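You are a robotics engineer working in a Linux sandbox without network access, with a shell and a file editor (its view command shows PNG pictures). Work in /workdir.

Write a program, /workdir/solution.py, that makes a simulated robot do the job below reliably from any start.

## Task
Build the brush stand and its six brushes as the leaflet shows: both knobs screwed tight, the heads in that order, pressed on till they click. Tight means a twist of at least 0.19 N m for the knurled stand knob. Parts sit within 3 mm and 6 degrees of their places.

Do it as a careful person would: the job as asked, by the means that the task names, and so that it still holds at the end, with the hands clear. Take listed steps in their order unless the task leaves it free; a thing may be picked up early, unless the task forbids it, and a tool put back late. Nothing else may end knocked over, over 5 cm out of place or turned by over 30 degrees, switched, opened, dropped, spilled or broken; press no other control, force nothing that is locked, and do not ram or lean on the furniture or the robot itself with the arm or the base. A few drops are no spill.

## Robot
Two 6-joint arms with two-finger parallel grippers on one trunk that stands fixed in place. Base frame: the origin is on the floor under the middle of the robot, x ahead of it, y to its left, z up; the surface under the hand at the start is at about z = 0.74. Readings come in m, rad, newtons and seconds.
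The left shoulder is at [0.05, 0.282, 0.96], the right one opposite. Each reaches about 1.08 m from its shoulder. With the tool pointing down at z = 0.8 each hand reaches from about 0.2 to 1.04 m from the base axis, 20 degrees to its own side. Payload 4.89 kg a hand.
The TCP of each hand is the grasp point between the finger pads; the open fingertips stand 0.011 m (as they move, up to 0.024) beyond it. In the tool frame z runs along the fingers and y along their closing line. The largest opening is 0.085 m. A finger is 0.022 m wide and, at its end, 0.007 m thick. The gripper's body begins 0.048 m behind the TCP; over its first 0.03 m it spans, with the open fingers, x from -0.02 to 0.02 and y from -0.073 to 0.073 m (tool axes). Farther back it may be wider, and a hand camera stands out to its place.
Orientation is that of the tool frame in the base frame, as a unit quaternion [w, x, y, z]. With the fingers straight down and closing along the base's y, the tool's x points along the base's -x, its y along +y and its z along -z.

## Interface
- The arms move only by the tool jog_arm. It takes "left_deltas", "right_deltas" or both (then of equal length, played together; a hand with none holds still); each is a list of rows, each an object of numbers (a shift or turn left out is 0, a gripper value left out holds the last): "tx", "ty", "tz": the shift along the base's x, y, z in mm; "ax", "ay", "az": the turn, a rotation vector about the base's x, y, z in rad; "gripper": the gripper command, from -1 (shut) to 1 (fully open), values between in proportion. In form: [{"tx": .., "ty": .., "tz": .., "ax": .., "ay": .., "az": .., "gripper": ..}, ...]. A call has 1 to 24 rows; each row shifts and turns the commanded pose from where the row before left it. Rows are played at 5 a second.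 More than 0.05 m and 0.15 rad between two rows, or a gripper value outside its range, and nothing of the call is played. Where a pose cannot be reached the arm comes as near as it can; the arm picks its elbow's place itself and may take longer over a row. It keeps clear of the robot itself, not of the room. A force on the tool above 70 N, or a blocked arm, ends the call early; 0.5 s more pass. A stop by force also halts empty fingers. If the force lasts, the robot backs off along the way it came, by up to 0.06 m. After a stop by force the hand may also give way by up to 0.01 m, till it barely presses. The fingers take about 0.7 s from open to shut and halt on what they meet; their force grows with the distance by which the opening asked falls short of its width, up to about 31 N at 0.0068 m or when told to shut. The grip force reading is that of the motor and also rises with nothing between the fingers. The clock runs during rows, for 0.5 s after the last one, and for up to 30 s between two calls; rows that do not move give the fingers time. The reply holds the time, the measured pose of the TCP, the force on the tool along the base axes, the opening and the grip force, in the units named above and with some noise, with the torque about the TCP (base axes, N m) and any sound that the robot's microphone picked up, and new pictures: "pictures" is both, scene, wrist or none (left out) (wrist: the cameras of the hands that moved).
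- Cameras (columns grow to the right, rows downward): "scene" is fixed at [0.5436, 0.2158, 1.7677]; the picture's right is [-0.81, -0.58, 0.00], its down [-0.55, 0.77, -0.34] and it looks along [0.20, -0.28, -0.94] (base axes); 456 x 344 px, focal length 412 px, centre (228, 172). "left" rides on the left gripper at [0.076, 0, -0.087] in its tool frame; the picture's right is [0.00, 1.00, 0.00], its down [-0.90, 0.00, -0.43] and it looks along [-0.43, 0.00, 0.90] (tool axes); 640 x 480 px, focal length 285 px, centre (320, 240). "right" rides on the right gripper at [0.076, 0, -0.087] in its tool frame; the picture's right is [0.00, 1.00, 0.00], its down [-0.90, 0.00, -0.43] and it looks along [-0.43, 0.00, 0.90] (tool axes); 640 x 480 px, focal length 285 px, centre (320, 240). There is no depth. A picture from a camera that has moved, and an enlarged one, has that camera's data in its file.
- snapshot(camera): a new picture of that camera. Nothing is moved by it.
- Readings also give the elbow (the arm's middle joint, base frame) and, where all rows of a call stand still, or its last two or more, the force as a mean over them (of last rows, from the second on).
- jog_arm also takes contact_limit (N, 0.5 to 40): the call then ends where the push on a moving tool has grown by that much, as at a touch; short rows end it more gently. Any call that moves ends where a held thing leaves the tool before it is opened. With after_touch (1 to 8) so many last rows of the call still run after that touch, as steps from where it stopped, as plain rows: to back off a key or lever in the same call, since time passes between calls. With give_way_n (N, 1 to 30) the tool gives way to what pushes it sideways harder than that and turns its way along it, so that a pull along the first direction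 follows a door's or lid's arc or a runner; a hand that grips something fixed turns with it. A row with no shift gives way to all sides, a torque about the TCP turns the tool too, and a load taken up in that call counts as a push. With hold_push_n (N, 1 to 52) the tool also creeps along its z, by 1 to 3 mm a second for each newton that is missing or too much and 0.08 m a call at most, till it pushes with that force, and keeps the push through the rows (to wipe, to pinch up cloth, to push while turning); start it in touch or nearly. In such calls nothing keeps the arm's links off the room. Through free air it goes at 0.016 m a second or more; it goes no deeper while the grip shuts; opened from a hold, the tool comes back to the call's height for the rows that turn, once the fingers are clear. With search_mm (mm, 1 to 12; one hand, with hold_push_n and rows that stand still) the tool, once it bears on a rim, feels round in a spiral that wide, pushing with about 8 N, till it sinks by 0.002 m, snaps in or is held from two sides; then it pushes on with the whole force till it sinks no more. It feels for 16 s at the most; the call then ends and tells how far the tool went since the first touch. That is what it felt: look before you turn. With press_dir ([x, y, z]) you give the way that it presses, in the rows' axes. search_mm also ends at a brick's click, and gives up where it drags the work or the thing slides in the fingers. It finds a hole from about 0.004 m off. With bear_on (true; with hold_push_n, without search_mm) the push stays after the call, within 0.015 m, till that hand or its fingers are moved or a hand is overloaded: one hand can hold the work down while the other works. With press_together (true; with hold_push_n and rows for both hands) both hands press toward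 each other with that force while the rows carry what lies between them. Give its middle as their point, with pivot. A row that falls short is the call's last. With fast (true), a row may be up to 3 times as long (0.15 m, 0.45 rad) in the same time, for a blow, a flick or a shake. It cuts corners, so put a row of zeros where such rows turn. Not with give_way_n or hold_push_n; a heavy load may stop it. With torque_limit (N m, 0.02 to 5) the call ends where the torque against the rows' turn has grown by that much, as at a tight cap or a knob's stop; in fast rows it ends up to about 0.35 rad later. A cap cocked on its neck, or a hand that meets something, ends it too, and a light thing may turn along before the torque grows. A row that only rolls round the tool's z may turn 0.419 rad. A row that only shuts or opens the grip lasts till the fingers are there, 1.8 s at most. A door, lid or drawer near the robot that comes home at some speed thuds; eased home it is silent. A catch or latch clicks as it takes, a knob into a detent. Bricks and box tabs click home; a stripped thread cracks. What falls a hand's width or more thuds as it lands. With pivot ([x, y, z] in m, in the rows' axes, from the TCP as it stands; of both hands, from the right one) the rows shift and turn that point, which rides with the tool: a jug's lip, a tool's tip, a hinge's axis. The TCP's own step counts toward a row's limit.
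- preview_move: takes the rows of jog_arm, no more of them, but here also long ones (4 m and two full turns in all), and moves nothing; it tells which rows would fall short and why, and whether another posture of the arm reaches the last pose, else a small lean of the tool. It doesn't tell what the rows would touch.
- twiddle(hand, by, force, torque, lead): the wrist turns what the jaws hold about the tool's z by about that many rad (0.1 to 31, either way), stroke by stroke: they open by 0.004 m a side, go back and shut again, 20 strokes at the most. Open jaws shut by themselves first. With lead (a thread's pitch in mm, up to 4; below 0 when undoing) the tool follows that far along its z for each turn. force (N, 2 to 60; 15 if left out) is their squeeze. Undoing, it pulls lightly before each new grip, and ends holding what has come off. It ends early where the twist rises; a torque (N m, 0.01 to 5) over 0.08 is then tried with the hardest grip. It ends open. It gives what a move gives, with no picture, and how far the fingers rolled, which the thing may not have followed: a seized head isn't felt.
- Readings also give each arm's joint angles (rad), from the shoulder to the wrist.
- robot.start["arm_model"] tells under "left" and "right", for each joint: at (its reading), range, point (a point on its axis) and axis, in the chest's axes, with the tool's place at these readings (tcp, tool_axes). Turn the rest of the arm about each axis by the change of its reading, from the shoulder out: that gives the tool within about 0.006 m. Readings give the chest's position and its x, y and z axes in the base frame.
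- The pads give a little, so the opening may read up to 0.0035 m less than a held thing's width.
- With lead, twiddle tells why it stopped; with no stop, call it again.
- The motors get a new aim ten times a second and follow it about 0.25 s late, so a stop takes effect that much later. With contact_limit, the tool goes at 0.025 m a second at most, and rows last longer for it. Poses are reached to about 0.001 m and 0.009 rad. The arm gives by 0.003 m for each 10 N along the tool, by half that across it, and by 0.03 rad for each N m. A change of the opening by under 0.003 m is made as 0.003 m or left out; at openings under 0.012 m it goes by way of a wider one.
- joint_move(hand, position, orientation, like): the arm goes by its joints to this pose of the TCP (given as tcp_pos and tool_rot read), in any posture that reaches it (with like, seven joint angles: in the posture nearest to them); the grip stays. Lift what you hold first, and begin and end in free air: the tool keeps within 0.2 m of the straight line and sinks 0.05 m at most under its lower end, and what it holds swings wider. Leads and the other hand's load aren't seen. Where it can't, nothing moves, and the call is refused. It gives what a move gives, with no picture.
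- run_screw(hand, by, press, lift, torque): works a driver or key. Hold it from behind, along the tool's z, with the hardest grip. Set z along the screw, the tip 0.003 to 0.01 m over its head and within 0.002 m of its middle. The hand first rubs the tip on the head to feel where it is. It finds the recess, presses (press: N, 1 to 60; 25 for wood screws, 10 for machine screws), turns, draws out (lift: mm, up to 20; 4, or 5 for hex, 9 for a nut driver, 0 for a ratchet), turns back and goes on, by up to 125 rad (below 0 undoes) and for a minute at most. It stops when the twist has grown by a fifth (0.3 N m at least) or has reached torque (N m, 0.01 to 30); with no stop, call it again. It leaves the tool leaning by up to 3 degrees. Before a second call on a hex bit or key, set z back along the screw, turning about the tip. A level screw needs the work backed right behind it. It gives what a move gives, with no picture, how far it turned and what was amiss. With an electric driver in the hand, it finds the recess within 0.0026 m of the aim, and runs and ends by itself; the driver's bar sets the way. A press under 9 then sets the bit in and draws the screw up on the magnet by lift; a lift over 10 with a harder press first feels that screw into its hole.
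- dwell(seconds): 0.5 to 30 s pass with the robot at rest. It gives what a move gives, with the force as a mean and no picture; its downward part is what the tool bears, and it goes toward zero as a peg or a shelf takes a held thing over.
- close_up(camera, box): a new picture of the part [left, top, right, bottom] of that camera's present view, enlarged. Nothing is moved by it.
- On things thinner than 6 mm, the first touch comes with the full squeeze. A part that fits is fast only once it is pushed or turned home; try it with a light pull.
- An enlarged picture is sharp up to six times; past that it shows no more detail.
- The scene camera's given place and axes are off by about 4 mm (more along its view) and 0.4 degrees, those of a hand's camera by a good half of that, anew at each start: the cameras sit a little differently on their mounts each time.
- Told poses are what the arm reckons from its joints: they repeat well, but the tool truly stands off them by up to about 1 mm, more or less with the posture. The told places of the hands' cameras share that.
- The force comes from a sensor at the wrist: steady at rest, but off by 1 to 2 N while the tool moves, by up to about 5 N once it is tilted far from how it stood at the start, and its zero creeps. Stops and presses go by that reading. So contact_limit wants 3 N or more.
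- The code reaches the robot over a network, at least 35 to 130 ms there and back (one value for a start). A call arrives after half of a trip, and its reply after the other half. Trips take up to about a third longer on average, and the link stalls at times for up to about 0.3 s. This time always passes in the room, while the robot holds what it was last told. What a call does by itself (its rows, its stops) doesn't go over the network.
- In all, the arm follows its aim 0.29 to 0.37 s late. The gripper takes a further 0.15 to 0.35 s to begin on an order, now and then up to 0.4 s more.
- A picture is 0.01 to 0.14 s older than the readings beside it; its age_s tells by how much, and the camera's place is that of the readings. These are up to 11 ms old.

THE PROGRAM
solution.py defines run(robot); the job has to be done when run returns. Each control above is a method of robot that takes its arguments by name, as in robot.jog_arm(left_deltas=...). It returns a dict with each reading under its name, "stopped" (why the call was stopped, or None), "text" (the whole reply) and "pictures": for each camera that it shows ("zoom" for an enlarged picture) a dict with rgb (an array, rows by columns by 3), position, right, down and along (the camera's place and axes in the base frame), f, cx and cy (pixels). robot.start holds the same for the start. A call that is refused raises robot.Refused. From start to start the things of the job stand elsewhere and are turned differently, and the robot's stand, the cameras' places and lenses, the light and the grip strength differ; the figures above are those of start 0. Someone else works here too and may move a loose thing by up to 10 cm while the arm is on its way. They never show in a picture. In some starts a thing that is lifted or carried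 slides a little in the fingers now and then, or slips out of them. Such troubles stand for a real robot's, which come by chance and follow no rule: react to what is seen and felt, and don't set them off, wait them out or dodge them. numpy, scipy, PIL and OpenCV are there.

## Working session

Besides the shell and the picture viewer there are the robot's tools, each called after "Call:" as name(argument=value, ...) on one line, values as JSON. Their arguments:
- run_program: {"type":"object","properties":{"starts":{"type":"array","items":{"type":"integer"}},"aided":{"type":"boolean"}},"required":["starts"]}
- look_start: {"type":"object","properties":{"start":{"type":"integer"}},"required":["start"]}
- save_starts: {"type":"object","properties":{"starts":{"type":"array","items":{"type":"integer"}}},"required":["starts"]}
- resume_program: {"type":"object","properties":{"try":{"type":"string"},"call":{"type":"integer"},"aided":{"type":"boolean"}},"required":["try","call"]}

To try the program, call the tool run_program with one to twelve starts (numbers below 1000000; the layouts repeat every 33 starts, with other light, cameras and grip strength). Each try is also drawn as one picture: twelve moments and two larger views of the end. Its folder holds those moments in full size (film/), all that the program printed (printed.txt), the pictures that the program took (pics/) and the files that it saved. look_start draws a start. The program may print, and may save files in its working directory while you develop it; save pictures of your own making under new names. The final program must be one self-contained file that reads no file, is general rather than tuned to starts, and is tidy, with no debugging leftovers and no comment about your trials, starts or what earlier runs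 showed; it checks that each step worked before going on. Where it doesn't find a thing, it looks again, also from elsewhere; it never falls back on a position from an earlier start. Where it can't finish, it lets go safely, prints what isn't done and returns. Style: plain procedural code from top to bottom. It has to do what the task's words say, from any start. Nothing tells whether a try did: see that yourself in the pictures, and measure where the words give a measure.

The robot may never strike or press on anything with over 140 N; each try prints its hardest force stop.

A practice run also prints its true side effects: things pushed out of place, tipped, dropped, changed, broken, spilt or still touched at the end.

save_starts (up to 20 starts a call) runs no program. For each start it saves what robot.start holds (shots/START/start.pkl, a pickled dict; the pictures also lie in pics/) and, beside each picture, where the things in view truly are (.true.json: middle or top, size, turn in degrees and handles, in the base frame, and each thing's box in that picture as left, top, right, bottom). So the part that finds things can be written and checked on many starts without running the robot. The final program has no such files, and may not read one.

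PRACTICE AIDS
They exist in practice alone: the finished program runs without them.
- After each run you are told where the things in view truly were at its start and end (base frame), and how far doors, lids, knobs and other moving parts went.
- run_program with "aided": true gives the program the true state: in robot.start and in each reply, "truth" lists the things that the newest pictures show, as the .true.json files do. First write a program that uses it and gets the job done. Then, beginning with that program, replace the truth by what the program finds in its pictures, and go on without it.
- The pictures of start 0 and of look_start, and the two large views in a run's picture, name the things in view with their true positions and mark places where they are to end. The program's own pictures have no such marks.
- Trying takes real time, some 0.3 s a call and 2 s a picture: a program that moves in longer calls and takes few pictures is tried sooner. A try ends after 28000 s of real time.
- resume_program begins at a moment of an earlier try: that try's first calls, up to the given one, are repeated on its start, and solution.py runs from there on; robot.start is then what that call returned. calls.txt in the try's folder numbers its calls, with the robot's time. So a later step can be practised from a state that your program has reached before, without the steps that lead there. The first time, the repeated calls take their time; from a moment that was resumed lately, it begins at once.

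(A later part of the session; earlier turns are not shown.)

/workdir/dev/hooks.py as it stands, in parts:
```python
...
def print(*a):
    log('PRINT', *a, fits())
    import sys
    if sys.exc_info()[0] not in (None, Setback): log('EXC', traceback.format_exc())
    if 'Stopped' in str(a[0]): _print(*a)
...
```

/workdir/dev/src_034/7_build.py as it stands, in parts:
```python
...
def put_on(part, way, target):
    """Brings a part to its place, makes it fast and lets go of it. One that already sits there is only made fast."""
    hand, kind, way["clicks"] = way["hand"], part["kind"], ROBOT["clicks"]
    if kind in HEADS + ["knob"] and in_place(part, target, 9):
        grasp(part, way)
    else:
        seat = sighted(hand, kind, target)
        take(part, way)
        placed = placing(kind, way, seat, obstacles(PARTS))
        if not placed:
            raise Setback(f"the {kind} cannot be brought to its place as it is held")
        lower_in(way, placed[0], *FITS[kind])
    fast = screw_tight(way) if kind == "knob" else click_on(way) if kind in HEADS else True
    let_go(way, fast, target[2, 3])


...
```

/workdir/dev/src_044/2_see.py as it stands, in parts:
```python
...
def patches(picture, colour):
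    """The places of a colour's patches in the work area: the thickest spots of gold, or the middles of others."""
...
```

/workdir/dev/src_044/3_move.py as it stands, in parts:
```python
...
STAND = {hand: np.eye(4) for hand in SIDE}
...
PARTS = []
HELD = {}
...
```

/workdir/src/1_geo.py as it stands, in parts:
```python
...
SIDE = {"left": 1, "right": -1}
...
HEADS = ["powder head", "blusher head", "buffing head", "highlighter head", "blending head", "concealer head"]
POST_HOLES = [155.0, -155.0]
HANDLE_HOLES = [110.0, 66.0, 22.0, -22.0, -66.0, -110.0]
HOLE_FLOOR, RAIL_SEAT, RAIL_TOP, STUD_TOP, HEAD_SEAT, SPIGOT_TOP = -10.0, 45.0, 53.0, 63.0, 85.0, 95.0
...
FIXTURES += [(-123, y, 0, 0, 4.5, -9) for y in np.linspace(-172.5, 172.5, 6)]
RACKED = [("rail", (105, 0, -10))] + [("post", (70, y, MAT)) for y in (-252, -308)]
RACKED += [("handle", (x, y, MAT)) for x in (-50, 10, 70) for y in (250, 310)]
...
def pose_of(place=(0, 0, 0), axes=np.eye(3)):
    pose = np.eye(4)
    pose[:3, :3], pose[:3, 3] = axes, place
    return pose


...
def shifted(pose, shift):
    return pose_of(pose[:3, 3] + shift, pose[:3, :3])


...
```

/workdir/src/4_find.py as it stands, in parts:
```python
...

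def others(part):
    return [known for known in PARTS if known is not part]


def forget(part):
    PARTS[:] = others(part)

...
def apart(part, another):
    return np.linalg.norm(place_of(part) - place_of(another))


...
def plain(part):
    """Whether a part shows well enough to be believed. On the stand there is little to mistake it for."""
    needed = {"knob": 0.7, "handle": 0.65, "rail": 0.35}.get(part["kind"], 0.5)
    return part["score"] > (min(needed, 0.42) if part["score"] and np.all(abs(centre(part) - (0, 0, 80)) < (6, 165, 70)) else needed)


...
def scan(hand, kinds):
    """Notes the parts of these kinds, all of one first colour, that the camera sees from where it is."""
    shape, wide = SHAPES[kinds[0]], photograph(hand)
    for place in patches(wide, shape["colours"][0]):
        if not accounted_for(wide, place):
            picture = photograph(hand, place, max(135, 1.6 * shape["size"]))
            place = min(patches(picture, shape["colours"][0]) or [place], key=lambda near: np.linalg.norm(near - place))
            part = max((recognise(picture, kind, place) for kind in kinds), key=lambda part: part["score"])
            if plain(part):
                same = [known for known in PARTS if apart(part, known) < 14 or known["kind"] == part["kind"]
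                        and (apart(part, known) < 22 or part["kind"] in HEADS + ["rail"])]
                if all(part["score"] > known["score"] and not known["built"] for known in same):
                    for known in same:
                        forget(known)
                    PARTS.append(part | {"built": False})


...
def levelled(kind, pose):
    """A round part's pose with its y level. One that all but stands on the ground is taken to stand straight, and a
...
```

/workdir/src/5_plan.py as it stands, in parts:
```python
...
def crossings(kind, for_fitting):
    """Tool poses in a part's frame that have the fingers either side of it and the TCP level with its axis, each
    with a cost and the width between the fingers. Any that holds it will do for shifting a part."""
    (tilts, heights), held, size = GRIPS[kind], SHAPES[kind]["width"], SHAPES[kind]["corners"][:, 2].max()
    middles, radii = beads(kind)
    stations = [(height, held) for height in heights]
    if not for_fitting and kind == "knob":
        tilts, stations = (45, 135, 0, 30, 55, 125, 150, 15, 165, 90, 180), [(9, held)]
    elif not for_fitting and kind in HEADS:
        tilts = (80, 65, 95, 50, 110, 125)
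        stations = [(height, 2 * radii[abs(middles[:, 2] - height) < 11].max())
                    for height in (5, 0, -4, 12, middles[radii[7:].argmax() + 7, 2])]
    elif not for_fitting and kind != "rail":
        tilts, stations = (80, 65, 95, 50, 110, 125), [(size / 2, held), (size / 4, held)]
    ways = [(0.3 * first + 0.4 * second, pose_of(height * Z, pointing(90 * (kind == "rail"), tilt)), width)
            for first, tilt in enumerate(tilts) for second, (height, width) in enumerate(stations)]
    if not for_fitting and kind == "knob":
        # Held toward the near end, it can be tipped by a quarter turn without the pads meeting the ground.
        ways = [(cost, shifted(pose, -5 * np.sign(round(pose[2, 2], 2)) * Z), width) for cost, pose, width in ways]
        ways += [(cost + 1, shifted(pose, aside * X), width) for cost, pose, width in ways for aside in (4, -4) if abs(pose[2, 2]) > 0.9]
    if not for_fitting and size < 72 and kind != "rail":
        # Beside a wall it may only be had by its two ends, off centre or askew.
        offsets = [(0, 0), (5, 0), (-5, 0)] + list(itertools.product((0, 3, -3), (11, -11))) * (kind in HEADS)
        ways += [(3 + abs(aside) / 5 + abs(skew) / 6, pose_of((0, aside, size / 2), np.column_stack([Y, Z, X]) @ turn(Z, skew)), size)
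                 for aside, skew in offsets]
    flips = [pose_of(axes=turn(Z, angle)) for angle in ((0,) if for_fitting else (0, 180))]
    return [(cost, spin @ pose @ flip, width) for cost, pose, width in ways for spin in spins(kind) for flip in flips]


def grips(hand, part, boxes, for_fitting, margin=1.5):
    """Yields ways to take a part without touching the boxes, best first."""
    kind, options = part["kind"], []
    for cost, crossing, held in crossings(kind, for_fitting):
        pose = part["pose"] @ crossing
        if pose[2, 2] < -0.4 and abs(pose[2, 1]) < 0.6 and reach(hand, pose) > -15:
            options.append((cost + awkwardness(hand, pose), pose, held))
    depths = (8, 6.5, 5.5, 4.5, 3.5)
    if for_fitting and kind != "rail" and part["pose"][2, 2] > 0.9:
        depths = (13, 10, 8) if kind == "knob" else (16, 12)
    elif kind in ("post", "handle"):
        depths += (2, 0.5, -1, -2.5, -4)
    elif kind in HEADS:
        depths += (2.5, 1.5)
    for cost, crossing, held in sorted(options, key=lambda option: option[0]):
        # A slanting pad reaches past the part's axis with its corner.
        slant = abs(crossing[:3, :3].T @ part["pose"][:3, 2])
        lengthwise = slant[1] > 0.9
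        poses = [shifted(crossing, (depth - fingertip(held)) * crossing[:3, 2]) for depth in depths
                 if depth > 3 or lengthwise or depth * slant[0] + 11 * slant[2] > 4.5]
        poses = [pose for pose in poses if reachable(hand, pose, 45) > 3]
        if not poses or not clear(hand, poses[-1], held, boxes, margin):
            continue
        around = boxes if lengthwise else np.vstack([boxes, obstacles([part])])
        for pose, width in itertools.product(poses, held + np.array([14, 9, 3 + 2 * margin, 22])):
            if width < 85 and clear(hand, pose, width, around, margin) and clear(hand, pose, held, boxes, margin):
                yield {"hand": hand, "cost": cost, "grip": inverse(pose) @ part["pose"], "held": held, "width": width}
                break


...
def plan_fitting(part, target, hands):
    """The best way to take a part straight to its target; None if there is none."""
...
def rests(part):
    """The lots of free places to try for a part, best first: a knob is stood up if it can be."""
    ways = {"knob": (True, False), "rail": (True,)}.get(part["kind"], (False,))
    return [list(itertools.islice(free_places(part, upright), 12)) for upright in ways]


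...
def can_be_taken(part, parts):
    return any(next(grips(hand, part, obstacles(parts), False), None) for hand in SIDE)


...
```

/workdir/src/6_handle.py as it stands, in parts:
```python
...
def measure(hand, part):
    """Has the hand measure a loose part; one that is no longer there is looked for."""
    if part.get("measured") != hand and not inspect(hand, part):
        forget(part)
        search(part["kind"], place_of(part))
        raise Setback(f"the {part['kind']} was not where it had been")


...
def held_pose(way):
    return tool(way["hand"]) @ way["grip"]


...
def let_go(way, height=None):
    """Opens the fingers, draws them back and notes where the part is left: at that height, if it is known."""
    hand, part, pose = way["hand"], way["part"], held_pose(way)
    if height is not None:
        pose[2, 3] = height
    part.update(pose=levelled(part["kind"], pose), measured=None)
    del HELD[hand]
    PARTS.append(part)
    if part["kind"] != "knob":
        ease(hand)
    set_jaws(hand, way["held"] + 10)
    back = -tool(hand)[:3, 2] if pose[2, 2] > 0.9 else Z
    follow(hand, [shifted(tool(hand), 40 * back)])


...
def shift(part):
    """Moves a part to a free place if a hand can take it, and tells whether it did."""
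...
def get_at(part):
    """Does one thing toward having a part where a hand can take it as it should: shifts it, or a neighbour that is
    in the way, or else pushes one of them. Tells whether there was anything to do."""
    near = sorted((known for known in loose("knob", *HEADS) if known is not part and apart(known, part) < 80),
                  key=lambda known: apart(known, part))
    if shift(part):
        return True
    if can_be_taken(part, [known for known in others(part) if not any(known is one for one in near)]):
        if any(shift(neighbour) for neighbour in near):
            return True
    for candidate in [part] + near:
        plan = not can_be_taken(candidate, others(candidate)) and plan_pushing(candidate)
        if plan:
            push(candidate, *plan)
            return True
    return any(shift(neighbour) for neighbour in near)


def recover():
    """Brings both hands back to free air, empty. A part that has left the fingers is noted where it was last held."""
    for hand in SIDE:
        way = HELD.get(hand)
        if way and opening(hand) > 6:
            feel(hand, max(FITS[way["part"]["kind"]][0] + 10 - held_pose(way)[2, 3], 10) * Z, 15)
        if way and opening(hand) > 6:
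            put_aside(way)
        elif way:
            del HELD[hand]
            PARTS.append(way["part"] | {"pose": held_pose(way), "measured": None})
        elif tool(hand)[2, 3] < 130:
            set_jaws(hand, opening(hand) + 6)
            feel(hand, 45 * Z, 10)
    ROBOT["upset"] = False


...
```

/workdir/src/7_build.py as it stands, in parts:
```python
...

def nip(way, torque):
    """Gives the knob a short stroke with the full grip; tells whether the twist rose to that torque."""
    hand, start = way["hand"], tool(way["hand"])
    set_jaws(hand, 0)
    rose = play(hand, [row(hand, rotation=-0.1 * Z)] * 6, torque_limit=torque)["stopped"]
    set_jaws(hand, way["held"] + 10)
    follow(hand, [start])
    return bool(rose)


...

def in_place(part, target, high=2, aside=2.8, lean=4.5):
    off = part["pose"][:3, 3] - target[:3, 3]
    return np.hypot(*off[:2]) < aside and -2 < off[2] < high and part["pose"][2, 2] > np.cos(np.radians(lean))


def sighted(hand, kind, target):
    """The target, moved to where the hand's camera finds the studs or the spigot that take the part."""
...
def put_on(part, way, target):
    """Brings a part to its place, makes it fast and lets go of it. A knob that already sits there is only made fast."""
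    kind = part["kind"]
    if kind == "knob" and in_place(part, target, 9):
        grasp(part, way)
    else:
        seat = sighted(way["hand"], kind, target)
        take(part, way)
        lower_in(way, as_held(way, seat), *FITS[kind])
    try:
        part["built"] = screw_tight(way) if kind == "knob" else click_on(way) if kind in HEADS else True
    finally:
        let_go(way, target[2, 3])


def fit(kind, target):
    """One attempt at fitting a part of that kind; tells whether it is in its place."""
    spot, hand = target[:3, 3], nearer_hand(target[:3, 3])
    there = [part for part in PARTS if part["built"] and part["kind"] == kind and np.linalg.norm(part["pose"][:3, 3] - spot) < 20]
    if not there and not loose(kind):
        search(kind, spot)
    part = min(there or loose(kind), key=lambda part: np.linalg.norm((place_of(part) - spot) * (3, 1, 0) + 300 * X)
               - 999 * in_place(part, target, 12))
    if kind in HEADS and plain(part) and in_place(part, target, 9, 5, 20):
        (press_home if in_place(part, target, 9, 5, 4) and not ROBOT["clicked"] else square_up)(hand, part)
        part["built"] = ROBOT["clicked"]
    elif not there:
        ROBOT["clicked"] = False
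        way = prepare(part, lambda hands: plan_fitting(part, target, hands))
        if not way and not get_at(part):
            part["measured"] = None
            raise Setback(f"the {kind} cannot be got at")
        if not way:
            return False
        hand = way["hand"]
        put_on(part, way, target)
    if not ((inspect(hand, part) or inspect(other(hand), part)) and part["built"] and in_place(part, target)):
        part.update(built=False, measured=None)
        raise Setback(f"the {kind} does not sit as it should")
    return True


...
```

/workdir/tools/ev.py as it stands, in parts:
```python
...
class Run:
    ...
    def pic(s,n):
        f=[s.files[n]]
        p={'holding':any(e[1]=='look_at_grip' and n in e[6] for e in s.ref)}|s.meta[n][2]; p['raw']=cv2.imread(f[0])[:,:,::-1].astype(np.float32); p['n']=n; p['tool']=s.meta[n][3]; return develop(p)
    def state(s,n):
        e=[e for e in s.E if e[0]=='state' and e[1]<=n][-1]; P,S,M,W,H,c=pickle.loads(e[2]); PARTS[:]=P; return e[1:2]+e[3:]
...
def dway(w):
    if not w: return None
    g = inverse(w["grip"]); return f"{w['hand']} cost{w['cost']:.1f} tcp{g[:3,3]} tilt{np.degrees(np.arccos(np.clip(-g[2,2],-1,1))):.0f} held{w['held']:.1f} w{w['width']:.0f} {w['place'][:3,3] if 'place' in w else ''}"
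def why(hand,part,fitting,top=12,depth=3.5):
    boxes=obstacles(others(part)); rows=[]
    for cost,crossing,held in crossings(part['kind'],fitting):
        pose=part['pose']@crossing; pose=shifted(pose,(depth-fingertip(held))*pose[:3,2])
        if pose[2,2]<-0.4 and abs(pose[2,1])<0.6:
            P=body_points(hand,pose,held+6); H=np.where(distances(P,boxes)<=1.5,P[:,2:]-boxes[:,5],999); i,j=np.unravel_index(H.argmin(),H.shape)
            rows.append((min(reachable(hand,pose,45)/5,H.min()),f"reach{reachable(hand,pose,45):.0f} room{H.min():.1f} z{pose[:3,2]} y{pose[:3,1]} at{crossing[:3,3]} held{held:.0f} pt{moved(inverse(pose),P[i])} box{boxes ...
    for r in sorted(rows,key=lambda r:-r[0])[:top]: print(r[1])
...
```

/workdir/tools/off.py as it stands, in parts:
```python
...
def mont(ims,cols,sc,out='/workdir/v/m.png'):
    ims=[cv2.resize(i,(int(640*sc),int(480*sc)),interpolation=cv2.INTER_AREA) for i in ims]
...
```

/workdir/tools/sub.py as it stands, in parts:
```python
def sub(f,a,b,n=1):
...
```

```bash
cd /workdir && cat dev/x_drop.py && cat dev/hooks.py && cat tools/build.sh && ls runs | tail -10
```

```text
import sys, zlib
_follow2 = follow
CHANCE = {"post": 0.15, "rail": 0.35, "knob": 0.5, "handle": 0.2}
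def follow(h, poses, *a):
    f = sys._getframe(1)
    if h in HELD and f.f_code.co_name == 'travel' and f.f_back.f_back.f_code.co_name == 'lower_in' and f.f_back.f_back.f_back.f_code.co_name == 'put_on':
        rng = DEV.setdefault("rng", np.random.default_rng(zlib.crc32(np.asarray(ROBOT["controls"].start["pictures"].get("scene", {"rgb": np.zeros(3)})["rgb"]).tobytes())))
        kind = HELD[h]["part"]["kind"]; key = (kind, round(poses[-1][1, 3] / 20) * (kind not in HEADS))
        if key not in DEV.setdefault("tried", set()):
            DEV["tried"].add(key)
            if rng.random() < CHANCE.get(kind, 0.7):
                near = [k for k, p in enumerate(poses) if abs((p @ HELD[h]["grip"])[0, 3]) < 75 and abs((p @ HELD[h]["grip"])[1, 3]) < 200
                        and np.linalg.norm((p - poses[-1])[:2, 3]) > 3 and k > 2]
                if near:
                    k = int(rng.choice(near)); rows = rows_through(h, poses[:k + 1]); more = rows_through(h, poses[:k + 3])[len(rows):]
                    rows[-1] |= jaws(HELD[h]["held"] + 12)
                    play(h, rows + more); log('PRINT forced drop', kind, (poses[k] @ HELD[h]["grip"])[:3, 3].round())
                    slide(h, 10 * Z); set_jaws(h, 0)
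                    raise Setback("dropped")
    return _follow2(h, poses, *a)
_persist = persist
def persist(n, step, *a):
    r = _persist(min(n, 7), step, *a)
    if not r and a and a[0] in HEADS:
        log('PRINT GAVE UP', a[0], [desc(p['kind'], p['pose']) for p in loose(a[0])]); ROBOT["vain searches"] = 0
        return True
    return r


# ======== DEV HOOKS
import pickle, time, traceback, base64
np.set_printoptions(precision=1, suppress=True, linewidth=190)
DEV = {"n": 0, "log": None, "ev": None, "depth": 0, "truth": [], "cpu": 0, "fits": []}
_print = print
def log(*a):
    if not DEV["log"]: DEV["log"] = open('log.txt', 'w', buffering=1)
    t = ROBOT.get("reply", {}).get("time_s", 0)
    DEV["log"].write(f"{DEV['n']:4d} {t:6.0f} " + ' ' * DEV["depth"] + ' '.join(map(str, a)) + '\n')
def print(*a):
    log('PRINT', *a, fits())
    import sys
    if sys.exc_info()[0] not in (None, Setback): log('EXC', traceback.format_exc())
    if 'Stopped' in str(a[0]): _print(*a)
def event(*a):
    if not DEV["ev"]: DEV["ev"] = open('events.pk', 'wb')
    pickle.dump(a, DEV["ev"]); DEV["ev"].flush()
_call = call
def call(control, **k):
    DEV["n"] += 1
    r = _call(control, **k)
    if r.get("truth"): DEV["truth"] = r["truth"]
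    t = r.get("text", "")
    for line in t.split('\n'):
        if 'heard' in line or 'sound' in line: log('HEARD', line[:150])
    if r.get("stopped") and 'contact_limit' not in k and 'torque_limit' not in k or control == 'twiddle': log('STOP', control, str(r.get("stopped"))[:150], '|', t.split('\n')[0][:200] if control == 'twiddle' else '')
    elif r.get("stopped") and 'changed by as much' not in str(r["stopped"]) and 'torque grew' not in str(r["stopped"]): log('STOP', str(r["stopped"])[:150])
    return r
_photograph = photograph
def photograph(hand, *a):
    p = _photograph(hand, *a); p["n"] = DEV["n"]
    event("pic", DEV["n"], {k: p[k] for k in ('hand', 'f', 'opening', 'centre', 'told', 'holding')}, tool(hand))
    return p
def desc(kind, pose):
    a = pose[:3, 2]
    if kind == 'rail': return f"{pose[:3,3]} yaw{1000*pose[0,1]*np.sign(pose[1,1]):.1f} z{1000*a[:2]}"
    return f"{pose[:3,3]} h{np.degrees(np.arctan2(a[1], a[0])):.0f} l{np.degrees(np.arccos(np.clip(a[2],-1,1))):.1f}"
_refine = refine
def refine(kind, pose, pictures, spread, *a, **k):
    out = _refine(kind, pose, pictures, spread, *a, **k)
    import sys
    who = sys._getframe(1).f_code.co_name
    if who != 'recognise':
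        event("refine", who, kind, pose, out[0], out[1], [p["n"] for p in pictures], spread, a, k)
        if who != 'inspect': DEV["fits"].append(f"{out[1]:.2f}{out[0][:3, 3] - sys._getframe(1).f_locals.get('before', pose)[:3, 3]}{np.degrees(np.linalg.norm(out[0][:3, 2] - pose[:3, 2])):.1f}")
    return out
def traced(name, before=None, after=None):
    f = globals()[name]
    def g(*a, **k):
        if before:
            s = before(*a, **k)
            if s is not None: log(name, s)
        DEV["depth"] += 1; t0 = time.process_time()
        try: r = f(*a, **k)
        finally: DEV["depth"] -= 1
        if after:
            s = after(r, *a, **k)
            if s is not None: log(name, '->', s, f"cpu{time.process_time()-t0:.1f}" if time.process_time() - t0 > 3 else '')
        return r
    globals()[name] = g
def dway(w):
    if not w: return None
    g = inverse(w["grip"]); return f"{w['hand']} cost{w['cost']:.1f} tcp{g[:3,3]} tilt{np.degrees(np.arccos(np.clip(-g[2,2],-1,1))):.0f} held{w['held']:.1f} w{w['width']:.0f}"
def dparts(): 
    for p in loose("knob", *HEADS): log('  part', p['kind'], f"{p['score']:.2f}", desc(p['kind'], p['pose']))
def snap(kind, target):
    event("state", DEV["n"], pickle.dumps((PARTS, STAND, MOUNT, WHITE, HELD, (ROBOT["clicked"], EYES))), kind, target[1, 3])
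    return f"{kind} y{target[1,3]:.0f} ======"
def cal_after(r, h):
    event("cal", STAND, MOUNT, WHITE); return f"{h} {r} {STAND[h][:3,3]} {1000*STAND[h][1,0]:.1f} {MOUNT[h][:3,3]} {WHITE[h]}"
def tl(h):
    p = tool(h); return f"tool{p[:3,3]} z{100*p[:3,2]} y{100*p[:3,1]}"
traced('calibrate', None, cal_after)
traced('get_to_know', None, lambda r: dparts())
traced('fit', snap, lambda r, *a: r)
traced('inspect', None, lambda r, h, p: f"{h} {p['kind']} {r} {p['score']:.2f} {desc(p['kind'], p['pose'])}")
traced('plan_fitting', None, lambda r, p, t, hs: f"{list(hs)} {dway(r)}" if len(hs) == 1 or not r else None)
traced('plan_shifting', None, lambda r, p, hs: f"{p['kind']} {list(hs)} {dway(r)}")
traced('plan_pushing', None, lambda r, p: f"{p['kind']} {r and (r[0], r[1][:3,3], r[2])}")
traced('search', lambda k, s: f"{k} {s}", lambda r, k, s: [desc(k, p['pose']) for p in loose(k)])
traced('grasp', None, lambda r, p, w: f"{fits()} open{opening(w['hand']):.1f} {tl(w['hand'])}")
traced('sighted', None, lambda r, h, k, t: desc(k, r) if r is not t else None)
traced('press', None, lambda r, h, f: f"{desc(HELD[h]['part']['kind'], held_pose(HELD[h]))} F{np.array(ROBOT['reply'][h+'_wrist_force'])} open{opening(h):.1f}" if h in HELD else None)
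traced('click_on', None, lambda r, w: f"{r} {desc(w['part']['kind'], held_pose(w))} open{opening(w['hand']):.1f}")
traced('screw_tight', None, lambda r, w: f"{r} {tl(w['hand'])}")
traced('set_down', None, lambda r, w, p: f"{w['part']['kind']} {desc(w['part']['kind'], w['part']['pose'])} for {desc(w['part']['kind'], p)}")
traced('push', lambda p, h, pose, s: f"{p['kind']} {h} {s}")
def fits():
    s = ' '.join(DEV["fits"]); DEV["fits"].clear(); return s
_lag = look_at_grip
def look_at_grip(w):
    g = w["grip"]
    try: return _lag(w)
    finally: log('grip', 'CHANGED' if w["grip"] is not g else '', fits(), desc(w['part']['kind'], held_pose(w)) if w["grip"] is not g else '')
_follow = follow
def follow(h, poses, *a):
    try: _follow(h, poses, *a)
    finally:
        e = poses[-1][:3, 3] - tool(h)[:3, 3]
        if np.linalg.norm(e) > 6: log('SHORT', h, e, tl(h), f"reach{reach(h, poses[-1]):.0f}")
_lfs = look_from_side
def look_from_side(w):
    g = w["grip"]; n = DEV["n"]
    try: _lfs(w)
    finally:
        if DEV["n"] > n:
            a, b = tool(w['hand']) @ g, held_pose(w)
            log('side', w['part']['kind'], [f[:4] for f in DEV["fits"]], b[:3, 3] - a[:3, 3], f"swing{np.degrees(b[0, 2] - a[0, 2]):.1f}"); fits()
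_slide = slide
def slide(h, s):
    _slide(h, s)
    import sys
    if sys._getframe(1).f_code.co_name == 'bear_down': DEV.setdefault("steps", []).append(f"{tool(h)[2,3]:.1f}:{downward_push(h):.0f}")
def steplog(r, *a):
    s = ' '.join(DEV.get("steps", [])); DEV["steps"] = []; return s or None
traced('bear_down', None, steplog)
traced('square_up', lambda h, p: h)
traced('press_home', lambda h, p: h)
traced('nip', None, lambda r, w, t: f'{r} {t:.2f}')
traced('recover', lambda: '')
traced('get_at', lambda p: p['kind'])
_run = run
RESUME = None
#RESUME
def run(robot):
    global get_to_know, steps
    try:
        if RESUME:
            n, blob, kind, y = pickle.loads(base64.b64decode(RESUME))
            ROBOT.update(controls=robot); DEV["n"] = n; call("dwell", seconds=0.5); robot.start = ROBOT["reply"]
            P, S, M, W, H, c = pickle.loads(blob); PARTS[:] = P; STAND.update(S); MOUNT.update(M); WHITE.update(W); HELD.update(H); c = c if type(c) is tuple else (c, {}); ROBOT["clicked"] = bool(c[0]); EYES.update(c[1])
            event("cal", STAND, MOUNT, WHITE)
            _steps, first = steps, [True]
            def steps():
                s = _steps()
                if first[0]:
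                    first[0] = False
                    return s[[i for i, (k, t) in enumerate(s) if k == kind and abs(t[1, 3] - y) < 1][0]:]
                return s
            get_to_know = lambda: True
        _run(robot)
        log('END')
    except Exception:
        log(traceback.format_exc()); raise
#!/bin/bash
# build.sh [dev|final]   |  build.sh resume RUN CALL
cd /workdir
case "${1:-dev}" in
 final) cat src/[0-9]_*.py > solution.py;;
 dev) cat src/[0-9]_*.py dev/hooks.py $2 > solution.py;;
 resume) cat src/[0-9]_*.py dev/hooks.py $4 > solution.py; python3 - "$2" "$3" <<'P'
import sys,pickle,base64
f=open(f'/workdir/runs/{sys.argv[1]}/events.pk','rb')
while True:
    e=pickle.load(f)
    if e[0]=='state' and e[1]==int(sys.argv[2]): break
s=open('/workdir/solution.py').read().replace('#RESUME','RESUME = %r'%base64.b64encode(pickle.dumps(e[1:])))
open('/workdir/solution.py','w').write(s); print('resume at',e[1],e[3],e[4])
P
;;
esac
python3 -m pyflakes solution.py 2>/dev/null | head; python3 -c "import ast;ast.parse(open('/workdir/solution.py').read())"
045_start681
045_start684
046_start674
046_start686
046_start692
046_start693
046_start696
046_start699
046_start703
046_start704
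```

```bash
cd /workdir && grep -n "fit rail" runs/046_start686/log.txt | head -3; awk '/fit rail/{f=1} f' runs/046_start686/log.txt | cut -c1-170 | head -50
```

```text
49: 213    296 fit rail y0 ======
61: 236    342 fit rail y0 ======
67: 251    363 fit rail y0 ======
 213    296 fit rail y0 ======
 218    309  inspect -> left rail True 0.59 [104.9   0.1 -10. ] yaw1.3 z[22.5  0.8] 
 218    309  plan_fitting -> ['left'] left cost1.3 tcp[ 0.  10.7 16.7] tilt40 held36.0 w50 
 222    316   inspect -> left post True 0.95 [ -0.  155.2  -9.7] h-60 l0.4 
 226    322   inspect -> left post True 0.92 [  -0.2 -154.7   -9.8] h-50 l0.6 
 226    322  sighted -> [ 0.3 -0.3 45. ] yaw-0.2 z[0. 0.] 
 231    334  grasp -> 0.72[ 0.  -0.1 -0. ]0.0 open36.0 tool[105.9  11.8   7.1] z[ -2.4 -64.  -76.8] y[100.   -0.7  -2.6] 
 233    336  grip CHANGED 0.25[ 0.2 -0.1 -0.7]0.4 [104.7   0.   33.6] yaw-0.1 z[27.1 -3.8]
 234    339  HEARD heard: thud
 234    339  PRINT forced drop rail [21. -0. 85.]
 236    342 PRINT Setback: dropped 
 236    342 recover 
 236    342 fit rail y0 ======
 241    354  inspect -> right rail False 0.08 [ 0.4  0.2 95.7] yaw3.1 z[-1.1  4.7] 
 241    354  search rail [ 0.4  0.2 99.7]
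 251    363  search -> ['[26.1  1.4  3.7] yaw-11.5 z[ 56.7 -12.6]'] 
 251    363 PRINT Setback: the rail was not where it had been 
 251    363 recover 
 251    363 fit rail y0 ======
 255    372  inspect -> left rail True 0.61 [28.2  0.8  0.4] yaw-2.3 z[49.4 -0.2] 
 255    372  plan_fitting -> ['left'] None 
 255    372  plan_fitting -> ['right'] None 
 255    372  get_at rail
 255    372   plan_shifting -> rail ['left', 'right'] None 
 255    372   plan_shifting -> rail ['left'] None 
 255    372   plan_shifting -> rail ['right'] None 
 255    372   plan_pushing -> rail ('right', array([  33.7, -194.7,   27.2]), array([ 0., 45.,  0.])) 
 255    372   push rail right [ 0. 45.  0.]
 261    392 fit -> False 
 261    392 fit rail y0 ======
 261    392  plan_fitting -> ['left', 'right'] None 
 266    404  inspect -> left rail True 0.60 [28.6 33.4 -4.1] yaw-15.9 z[ 62.4 -19.7] 
 266    404  plan_fitting -> ['left'] None 
 266    404  plan_fitting -> ['right'] None 
 266    404  get_at rail
 266    404   plan_shifting -> rail ['left', 'right'] None 
 266    404   plan_shifting -> rail ['left'] None 
 266    404   plan_shifting -> rail ['right'] None 
 266    404   plan_pushing -> rail None 
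 266    404 PRINT Setback: the rail cannot be got at 
 266    404 recover 
 266    404 fit rail y0 ======
 266    404  plan_fitting -> ['left', 'right'] None 
 270    413  inspect -> left rail True 0.52 [27.6 31.4 -0.3] yaw-9.1 z[27.1  0.7] 
 270    413  plan_fitting -> ['left'] None 
 270    413  plan_fitting -> ['right'] None 
 270    413  get_at rail
 270    413   plan_shifting -> rail ['left', 'right'] None 
 270    413   plan_shifting -> rail ['left'] None 
 270    413   plan_shifting -> rail ['right'] None 
```

```bash
cd /workdir && cp -r src dev/src_046 && cat tools/sub.py && cat > /tmp/e1.py <<'EOF'
exec(open('/workdir/tools/sub.py').read())
sub('4_find.py', '''    if plain(part):
        part.update(pose=levelled(kind, pose), measured=hand)
        # No two parts are in one place: such a one was noted twice.
        PARTS[:] = [known for known in PARTS if known is part or known["built"] or apart(known, part) > 12]
    return plain(part)''', '''    # No two parts are in one place: a built one there was mistaken for this one, and a loose one is this one noted twice.
    twins = [known for known in others(part) if apart(known, part | {"pose": pose}) < 12]
    if not part["built"] and any(known["built"] for known in twins):
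        part["score"] = 0
    if plain(part):
        part.update(pose=levelled(kind, pose), measured=hand)
        forget(*[known for known in twins if not known["built"]])
    return plain(part)''')
sub('4_find.py', '''def others(part):
    return [known for known in PARTS if known is not part]


def forget(part):
    PARTS[:] = others(part)''', '''def others(*parts):
    return [known for known in PARTS if not any(known is part for part in parts)]


def forget(*parts):
    PARTS[:] = others(*parts)''')
sub('4_find.py', '''                    for known in same:
                        forget(known)
''', '''                    forget(*same)
''')
sub('6_handle.py', '''    if can_be_taken(part, [known for known in others(part) if not any(known is one for one in near)]):
        if any(shift(neighbour) for neighbour in near):
            return True
''', '''    if can_be_taken(part, others(part, *near)) and any(shift(neighbour) for neighbour in near):
        return True
''')
sub('6_handle.py', '''A part that has left the fingers is noted where it was last held."""''', '''A part that has left the fingers is looked for."""''')
sub('6_handle.py', '''            del HELD[hand]
            PARTS.append(way["part"] | {"pose": held_pose(way), "measured": None})
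''', '''            del HELD[hand]
            PARTS.append(way["part"] | {"pose": held_pose(way), "measured": None})
            measure(hand, PARTS[-1])
''')
sub('5_plan.py', '''elif kind in ("post", "handle"):
        depths +=''', '''elif kind in ("post", "handle", "rail"):
        depths +=''')
EOF
python3 /tmp/e1.py; sed -n 1,40p tools/ev.py | cut -c1-220; cat dev/mc2.py
```

```text
def sub(f,a,b,n=1):
    f='/workdir/'+f; s=open(f).read(); assert s.count(a)>=1,(f,a); assert n==0 or s.count(a)==1,('many',f,a); open(f,'w').write(s.replace(a,b))
def subfn(f,name,new):
    import re
    f='/workdir/'+f; s=open(f).read(); m=re.search(r'^def '+name+r'\(.*?(?=^\n\n|\Z)',s,re.S|re.M); assert m,name
    open(f,'w').write(s[:m.start()]+new.strip('\n')+'\n'+s[m.end():])
import sys,glob,pickle,os
exec(open('/workdir/tools/off.py').read())
def events(run):
    f=open(f'/workdir/runs/{run}/events.pk','rb'); out=[]
    while True:
        try: out.append(pickle.load(f))
        except Exception: return out
class Run:
    def __init__(s,run):
        if not os.path.exists(f'/workdir/runs/{run}'): run=os.path.basename(sorted(glob.glob(f'/workdir/runs/{run}*'))[-1])
        s.run=run; s.E=events(run); s.meta={e[1]:e for e in s.E if e[0]=='pic'}; s.ref=[e for e in s.E if e[0]=='refine']; s.use()
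        fs=sorted((f for f in glob.glob(f'/workdir/runs/{run}/pics/*.png') if not os.path.basename(f).startswith('000')),key=lambda f:int(os.path.basename(f).split('_')[0])); s.files=dict(zip(sorted(s.meta)[::-1],fs[::-1
    def use(s):
        c=[e for e in s.E if e[0]=='cal'][-1]; STAND.update(c[1]); MOUNT.update(c[2]); WHITE.update(c[3])
    def pic(s,n):
        f=[s.files[n]]
        p={'holding':any(e[1]=='look_at_grip' and n in e[6] for e in s.ref)}|s.meta[n][2]; p['raw']=cv2.imread(f[0])[:,:,::-1].astype(np.float32); p['n']=n; p['tool']=s.meta[n][3]; return develop(p)
    def state(s,n):
        e=[e for e in s.E if e[0]=='state' and e[1]<=n][-1]; P,S,M,W,H,c=pickle.loads(e[2]); PARTS[:]=P; return e[1:2]+e[3:]
    def show(s,n,which=-1,before=False):
        p=s.pic(n); R=[e for e in s.ref if n in e[6]]
        items=[(R[which][2],R[which][3 if before else 4])] if R else []
        im=draw(p,items); cv2.putText(im,f"{n} {R[which][1][:7]} {R[which][5]:.2f}" if R else str(n),(5,25),0,0.8,(0,0,255),2); return im
def dway(w):
    if not w: return None
    g = inverse(w["grip"]); return f"{w['hand']} cost{w['cost']:.1f} tcp{g[:3,3]} tilt{np.degrees(np.arccos(np.clip(-g[2,2],-1,1))):.0f} held{w['held']:.1f} w{w['width']:.0f} {w['place'][:3,3] if 'place' in w else ''}"
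def why(hand,part,fitting,top=12,depth=3.5):
    boxes=obstacles(others(part)); rows=[]
    for cost,crossing,held in crossings(part['kind'],fitting):
        pose=part['pose']@crossing; pose=shifted(pose,(depth-fingertip(held))*pose[:3,2])
        if pose[2,2]<-0.4 and abs(pose[2,1])<0.6:
            P=body_points(hand,pose,held+6); H=np.where(distances(P,boxes)<=1.5,P[:,2:]-boxes[:,5],999); i,j=np.unravel_index(H.argmin(),H.shape)
            rows.append((min(reachable(hand,pose,45)/5,H.min()),f"reach{reachable(hand,pose,45):.0f} room{H.min():.1f} z{pose[:3,2]} y{pose[:3,1]} at{crossing[:3,3]} held{held:.0f} pt{moved(inverse(pose),P[i])} box{boxes
    for r in sorted(rows,key=lambda r:-r[0])[:top]: print(r[1])
if __name__=='__main__':
    r=Run(sys.argv[1]); ims=[]
    for a in sys.argv[4:]:
        n,*m=a.split(':'); m=m[0] if m else ''
        ims.append(cv2.cvtColor(r.pic(int(n))['raw'].astype(np.uint8),cv2.COLOR_RGB2BGR) if m=='r' else r.show(int(n),int(m.strip('b') or -1),m.endswith('b')))
    mont(ims,int(sys.argv[2]),float(sys.argv[3]))
exec(open('/workdir/tools/ev.py').read().split("if __name__")[0])
import time
rng=np.random.default_rng(int(sys.argv[1])); out=[]
ZONES={'front':(-65,-40,-200,200),'top':(-35,35,-170,170),'behind':(42,130,-200,200),'end':(-40,90,180,235)}
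def settle(kind,zone):
    while True:
        a=ZONES[zone]; xy=np.array([rng.uniform(*a[:2]),rng.uniform(*a[2:])*rng.choice([1,-1])]); g=ground(np.append(xy,0))
        up=kind=='knob' and rng.random()<0.7
        rmax=SHAPES[kind]['corners'][:,0].max()
        if up: pose=resting(kind,np.append(xy,g+9),leaning(0,180*(rng.random()<0.15)))
        elif kind=='knob': pose=resting(kind,np.append(xy,g+12.75),leaning(rng.uniform(0,360),90))
        else:
            lean=90-np.degrees(np.arctan((rmax-7.9)/48)) if kind in HEADS else 90
            pose=resting(kind,np.append(xy,g+(7.9+14*np.cos(np.radians(lean)) if kind in HEADS else rmax)),leaning(rng.uniform(0,360) if rng.random()<.5 else rng.choice([90,-90])+rng.normal(0,15),lean))
        m,r=beads(kind); walls=obstacles([p for p in PARTS if p['kind'] in ('post','handle') or not p['built']]); walls=walls[walls[:,5]>g+2]
        for k in range(30):
            P=moved(pose,m); D=distances(P,walls)-r[:,None]; i,j=np.unravel_index(D.argmin(),D.shape)
            if D.min()>-0.2: break
            e=0.01; grad=np.array([distances(P[i:i+1]+e*a,walls[j:j+1])[0,0]-distances(P[i:i+1],walls[j:j+1])[0,0] for a in (X,Y)])
            if np.linalg.norm(grad)<1e-6: break
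            pose=shifted(pose,np.append(unit(grad),0)*min(-D.min(),3))
        if D.min()>-0.2 and all(ground(p)==g for p in P[[0,len(P)*2//3]]): return pose,D.min()
for k in range(int(sys.argv[2])):
    y0=rng.uniform(-100,100); zone=rng.choice(sys.argv[3].split(','))
    for h in SIDE: STAND[h]=pose_of((816,y0,778))
    S=steps(); n=rng.choice([3,4,4,6,9,11,12,13,14,15,16,14,15,16]); kind,target=S[n]
    PARTS[:]=[{'kind':a,'pose':p,'built':True,'score':1} for a,p in S[:n]]+[{'kind':a,'pose':pose_of(p),'built':False,'score':1} for a,p in RACKED[3:][max(n-4,0):]]
    pose,gap=settle(kind,zone); part={'kind':kind,'pose':pose,'built':False,'score':1}; PARTS.append(part); t=time.process_time()
    res='fit' if plan_fitting(part,target,SIDE) else 'shift' if plan_shifting(part,SIDE) else 'push' if plan_pushing(part) else 'NONE'
    print(res,zone,kind[:4],k,round(y0),centre(part).round(),pose[:3,2].round(2),f'gap{gap:.0f} {time.process_time()-t:.0f}s',flush=True)
    out.append((res,y0,list(PARTS))); pickle.dump(out,open(f'/workdir/dev/mc{sys.argv[1]}.pk','wb'))Traceback (most recent call last):
  File "/tmp/e1.py", line 2, in <module>
    sub('4_find.py', '''    if plain(part):
    ~~~^^^^^^^^^^^^^^^^^^^^^^^^^^^^^^^^^^^^
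            part.update(pose=levelled(kind, pose), measured=hand)
            ^^^^^^^^^^^^^^^^^^^^^^^^^^^^^^^^^^^^^^^^^^^^^^^^^^^^^
    ...<8 lines>...
            forget(*[known for known in twins if not known["built"]])
            ^^^^^^^^^^^^^^^^^^^^^^^^^^^^^^^^^^^^^^^^^^^^^^^^^^^^^^^^^
        return plain(part)''')
        ^^^^^^^^^^^^^^^^^^^^^^
  File "<string>", line 2, in sub
FileNotFoundError: [Errno 2] No such file or directory: '/workdir/4_find.py'
```

```bash
cd /workdir && sed -i "s#sub('\([0-9]_\)#sub('src/\1#" /tmp/e1.py && cat >> /tmp/e1.py <<'EOF'
STEPS = '''def steps():
    """The leaflet's steps as (kind, place). The handles go in from the end that is farthest from their rack."""
    jobs = [("post", y, HOLE_FLOOR) for y in POST_HOLES] + [("rail", 0, RAIL_SEAT)] + [("knob", y, RAIL_TOP) for y in POST_HOLES[::-1]]
    jobs += [("handle", y, HOLE_FLOOR) for y in HANDLE_HOLES[::-1]] + [(kind, y, HEAD_SEAT) for kind, y in zip(HEADS, HANDLE_HOLES)]
    return [(kind, pose_of((0, y, z))) for kind, y, z in jobs]


'''
INPLACE = '''def in_place(part, target, high=2, aside=2.8, lean=4.5):
    off = part["pose"][:3, 3] - target[:3, 3]
    return np.hypot(*off[:2]) < aside and -2 < off[2] < high and part["pose"][2, 2] > np.cos(np.radians(lean))


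'''
sub('src/7_build.py', STEPS, '')
sub('src/7_build.py', INPLACE, '')
sub('src/7_build.py', 'def nip(way, torque):', STEPS + INPLACE + '''def seated(part):
    """Whether a knob sits on a stud or a head on its spigot. Lifting it could bring the rest along."""
    return any(kind == part["kind"] and in_place(part, target, 9, 5, 20 if kind in HEADS else 8)
               for kind, target in steps() if kind in HEADS + ["knob"])


def nip(way, torque):''')
sub('src/7_build.py', '''A knob that already sits there is only made fast."""
    kind = part["kind"]
    if kind == "knob" and in_place(part, target, 9):''', '''One that already sits there is only made fast."""
    kind = part["kind"]
    if seated(part):''')
sub('src/7_build.py', '''    if kind in HEADS and plain(part) and in_place(part, target, 9, 5, 20):
''', '''    if not plain(part):
        measure(hand, part)
    if kind in HEADS and seated(part):
''')
sub('src/7_build.py', "if not way and not get_at(part):", "if not way and (seated(part) or not get_at(part)):")
EOF
python3 /tmp/e1.py && tools/build.sh final && cat > /tmp/t1.py <<'EOF'
exec(open('/workdir/tools/ev.py').read().split("if __name__")[0])
for run,n in (('046_start686',251),('046_start699',300),('046_start693',300),('046_start696',300)):
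    r=Run(run); R=[e for e in r.ref if e[1]=='inspect' and e[2]=='rail' and e[5]>0.35]
    r.state(R[1][6][0]); part=[p for p in PARTS if p['kind']=='rail'][0]; part['pose']=R[1][4]
    print(run,STAND['left'][1,3].round(),part['pose'][:3,3].round(1),part['pose'][:3,2].round(3),R[1][5])
    print(dway(plan_fitting(part,steps()[2][1],SIDE)))
    why('left',part,True,2,0.5);why('right',part,True,2,0.5)
EOF
python3 /tmp/t1.py
```

```text
046_start686 0.0 [28.2  0.8  0.4] [ 0.05 -0.    1.  ] 0.6117743
left cost1.5 tcp[-0.   10.2  25.86] tilt25 held36.0 w50 
reach36 room3.8 z[-0.05 -0.17 -0.98] y[ 1.    0.   -0.05] at[0. 0. 4.] held36 pt[ 11.   -21.    22.37] box[  0.    0.   37.5 175.    0.    0. ]
reach67 room1.1 z[-0.04 -0.42 -0.91] y[ 1.    0.   -0.05] at[0. 0. 4.] held36 pt[ 11.   -21.    22.37] box[  0.    0.   37.5 175.    0.    0. ]
reach35 room3.8 z[-0.05  0.17 -0.98] y[-1.   -0.    0.05] at[0. 0. 4.] held36 pt[11.   21.   22.37] box[  0.    0.   37.5 175.    0.    0. ]
reach65 room1.0 z[-0.05  0.42 -0.91] y[-1.   -0.    0.05] at[0. 0. 4.] held36 pt[11.   21.   22.37] box[  0.    0.   37.5 175.    0.    0. ]
046_start699 -100.0 [26.8 -0.8 -0. ] [ 0.04 -0.    1.  ] 0.5921776
right cost1.4 tcp[ -0.   -10.83  27.22] tilt25 held36.0 w50 
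reach29 room0.4 z[-0.04 -0.42 -0.91] y[ 1.   -0.   -0.04] at[0. 0. 4.] held36 pt[ 11.   -21.    22.37] box[  0.    0.   37.5 175.    0.    0. ]
reach-7 room3.1 z[-0.04 -0.17 -0.98] y[ 1.   -0.   -0.04] at[0. 0. 4.] held36 pt[ 11.   -21.    22.37] box[  0.    0.   37.5 175.    0.    0. ]
reach42 room3.1 z[-0.04 -0.17 -0.98] y[ 1.   -0.   -0.04] at[0. 0. 4.] held36 pt[ 11.   -21.    22.37] box[  0.    0.   37.5 175.    0.    0. ]
reach78 room3.1 z[-0.04  0.17 -0.98] y[-1.    0.    0.04] at[0. 0. 4.] held36 pt[11.   21.   22.37] box[  0.    0.   37.5 175.    0.    0. ]
046_start693 0.0 [ 56.2   1.3 -20.5] [ 0.02 -0.    1.  ] 0.7692745
None
reach21 room-17.7 z[-0.02 -0.17 -0.98] y[ 1.   -0.   -0.02] at[0. 0. 4.] held36 pt[ 11.   -21.    22.37] box[  0.    0.   37.5 175.    0.    0. ]
reach-23 room-17.7 z[-0.02  0.17 -0.98] y[-1.    0.    0.02] at[0. 0. 4.] held36 pt[11.   21.   22.37] box[  0.    0.   37.5 175.    0.    0. ]
reach-25 room-17.7 z[-0.02 -0.17 -0.98] y[ 1.   -0.   -0.02] at[0. 0. 4.] held36 pt[ 11.   -21.    22.37] box[  0.    0.   37.5 175.    0.    0. ]
reach20 room-17.7 z[-0.02  0.17 -0.98] y[-1.    0.    0.02] at[0. 0. 4.] held36 pt[11.   21.   22.37] box[  0.    0.   37.5 175.    0.    0. ]
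046_start696 -2.0 [ 55.6  -3.8 -20.5] [ 0.04 -0.    1.  ] 0.6303983
None
reach15 room-17.3 z[-0.04 -0.17 -0.98] y[ 1.    0.   -0.04] at[0. 0. 4.] held36 pt[ 11.   -21.    22.37] box[  0.    0.   37.5 175.    0.    0. ]
reach-30 room-17.3 z[-0.04  0.18 -0.98] y[-1.   -0.    0.04] at[0. 0. 4.] held36 pt[11.   21.   22.37] box[  0.    0.   37.5 175.    0.    0. ]
reach-23 room-17.3 z[-0.04 -0.17 -0.98] y[ 1.    0.   -0.04] at[0. 0. 4.] held36 pt[ 11.   -21.    22.37] box[  0.    0.   37.5 175.    0.    0. ]
reach20 room-17.3 z[-0.04  0.18 -0.98] y[-1.   -0.    0.04] at[0. 0. 4.] held36 pt[11.   21.   22.37] box[  0.    0.   37.5 175.    0.    0. ]
```

```bash
cd /workdir && cat > /tmp/e2.py <<'EOF'
exec(open('/workdir/tools/sub.py').read())
sub('src/5_plan.py', '''    if not for_fitting and size < 72 and kind != "rail":
''', '''    if not for_fitting and kind == "rail":
        # Out of a gap it may only be had by an end.
        ways += [(cost + 2, shifted(pose, end * Y), width) for cost, pose, width in ways for end in (156, -156)]
    elif not for_fitting and size < 72:
''')
sub('src/5_plan.py', '''    """The lots of free places to try for a part, best first: a knob is stood up if it can be."""
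    ways = {"knob": (True, False), "rail": (True,)}.get(part["kind"], (False,))
''', '''    """The lots of places to try for a part, best first: a knob is stood up if it can be, and the rail has its supports."""
    if part["kind"] == "rail":
        return [[pose_of(RAIL_REST)]]
    ways = (True, False) if part["kind"] == "knob" else (False,)
''')
sub('src/1_geo.py', '''RACKED = [("rail", (105, 0, -10))] + [''', '''RAIL_REST = (105, 0, -10)
RACKED = [("rail", RAIL_REST)] + [''')
EOF
python3 /tmp/e2.py; awk '/fit rail/{f=1} f' runs/046_start692/log.txt | cut -c1-170 | sed -n 8,24p; python3 - <<'EOF'
exec(open('/workdir/tools/ev.py').read().split("if __name__")[0])
r=Run('046_start692'); print([n for n in sorted(r.meta) if n>230][:16])
EOF
```

```text
 331    450  grip CHANGED 0.38[ 0.3 -0.  -0.4]0.5 [104.9   0.3  34.8] yaw-1.6 z[26.6 -7.2]
 332    454  HEARD heard: thud
 332    454  PRINT forced drop rail [42.  0. 86.]
 334    457 PRINT Setback: dropped 
 334    457 recover 
 334    457 fit rail y0 ======
 339    468  inspect -> right rail False 0.01 [ 0.3 -0.5 96.3] yaw1.2 z[1.5 1.7] 
 339    468  search rail [  0.3  -0.5 100.3]
 641    664 PRINT Setback: no rail was found 
 641    664 recover 
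 641    664 fit rail y0 ======
 641    664  search rail [ 0.  0. 45.]
 924    850 PRINT Setback: no rail was found 
 924    850 recover 
 924    850 fit rail y0 ======
 924    850  search rail [ 0.  0. 45.]
1237   1069 PRINT Setback: no rail was found 
[231, 233, 234, 235, 236, 237, 239, 243, 244, 245, 247, 248, 249, 251, 253, 255]
```

```bash
cd /workdir && python3 - <<'EOF'
exec(open('/workdir/tools/ev.py').read().split("if __name__")[0])
r=Run('046_start692'); r.state(334); ns=[n for n in sorted(r.meta) if 334<n<400]
print([(n,round(r.meta[n][2]['f'])) for n in ns])
wide=[n for n in ns if r.meta[n][2]['f']<290]
ims=[]
for n in wide[:4]:
    p=r.pic(n); ims.append(cv2.cvtColor(p['raw'].astype(np.uint8),cv2.COLOR_RGB2BGR)); print(n,[q.round() for q in patches(p,'walnut')])
mont(ims,2,0.8)
EOF
```

```text
[(337, 285), (339, 285), (341, 285), (342, 297), (343, 294), (344, 393), (345, 390), (346, 306), (347, 285), (348, 285), (349, 397), (350, 285), (351, 392), (352, 296), (353, 384), (354, 384), (355, 390), (356, 392), (357, 395), (359, 285), (360, 285), (361, 340), (362, 308), (363, 402), (364, 392), (365, 326), (366, 328), (367, 390), (368, 330), (369, 432), (370, 421), (372, 285), (373, 285), (374, 319), (375, 285), (376, 340), (377, 285), (378, 285), (379, 285), (380, 330), (381, 287), (382, 288), (383, 294), (386, 285), (387, 320), (388, 364), (389, 403), (390, 285), (391, 305), (392, 308), (393, 454), (394, 418), (396, 285), (397, 341), (398, 341), (399, 400)]
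337 [array([ 21., 178., -11.]), array([ 51.,  66., -11.]), array([  52., -120.,  -11.]), array([  -4., -147.,    9.]), array([ 91., 333., -11.]), array([ 34., 285., -11.]), array([247.,  22., -29.]), array([ 88., 272., -11.]), array([  46., -195.,  -11.]), array([-20., 260., -11.]), array([238., -69., -29.]), array([242., -32., -29.]), array([ -1., 261., -11.]), array([ 76., 290., -11.]), array([217., 289., -29.]), array([223.,  85., -29.]), array([245.,  -8., -29.])]
339 [array([-193.,   44.,  -11.]), array([ 51.,  29., -11.]), array([   1., -159.,    9.]), array([218.,  -5., -29.]), array([228., 126., -29.]), array([ 91.,  88., -11.]), array([119.,  88., -11.]), array([ -85., -515.,  -29.]), array([  4., 159.,   9.]), array([104., -88., -11.]), array([ 85., -87., -11.]), array([204., 258., -29.]), array([238., -57., -29.]), array([206., -88., -29.]), array([  71., -256.,  -11.]), array([ 70., 236., -11.])]
341 [array([-177.,   41.,  -11.]), array([  5., 161.,   9.]), array([ 52.,   5., -11.]), array([ 21., 332., -11.]), array([ 47., 281., -11.]), array([  -2., -147.,    9.]), array([237.,  22., -29.]), array([-32., 281., -11.]), array([ 85., 331., -11.]), array([230., -49., -29.]), array([  32., -186.,  -11.]), array([  72., -260.,  -11.]), array([-127., -105.,  -11.]), array([-50., 290., -11.]), array([246., 122., -29.]), array([-10., 309., -11.]), array([235.,  -7., -29.]), array([-53., 302., -11.]), array([  49., -267.,  -11.]), array([216., 294., -29.]), array([217.,  84., -29.]), array([231., 133., -29.]), array([236., 149., -29.]), array([242., 166., -29.])]
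347 [array([-177.,   41.,  -11.]), array([  5., 161.,   9.]), array([ 52.,   4., -11.]), array([ 19., 296., -11.]), array([  -1., -149.,    9.]), array([236.,  22., -29.]), array([230., -49., -29.]), array([  33., -186.,  -11.]), array([-42., 308., -11.]), array([  71., -259.,  -11.]), array([246., 121., -29.]), array([-126.,  -35.,  -11.]), array([234.,  -8., -29.]), array([  72., -315.,  -11.]), array([-56., 312., -11.]), array([ 15., 304., -11.]), array([217., 295., -29.]), array([217.,  84., -29.]), array([221., 100., -29.]), array([226., 116., -29.]), array([231., 133., -29.]), array([235., 149., -29.]), array([241., 166., -29.])]
```

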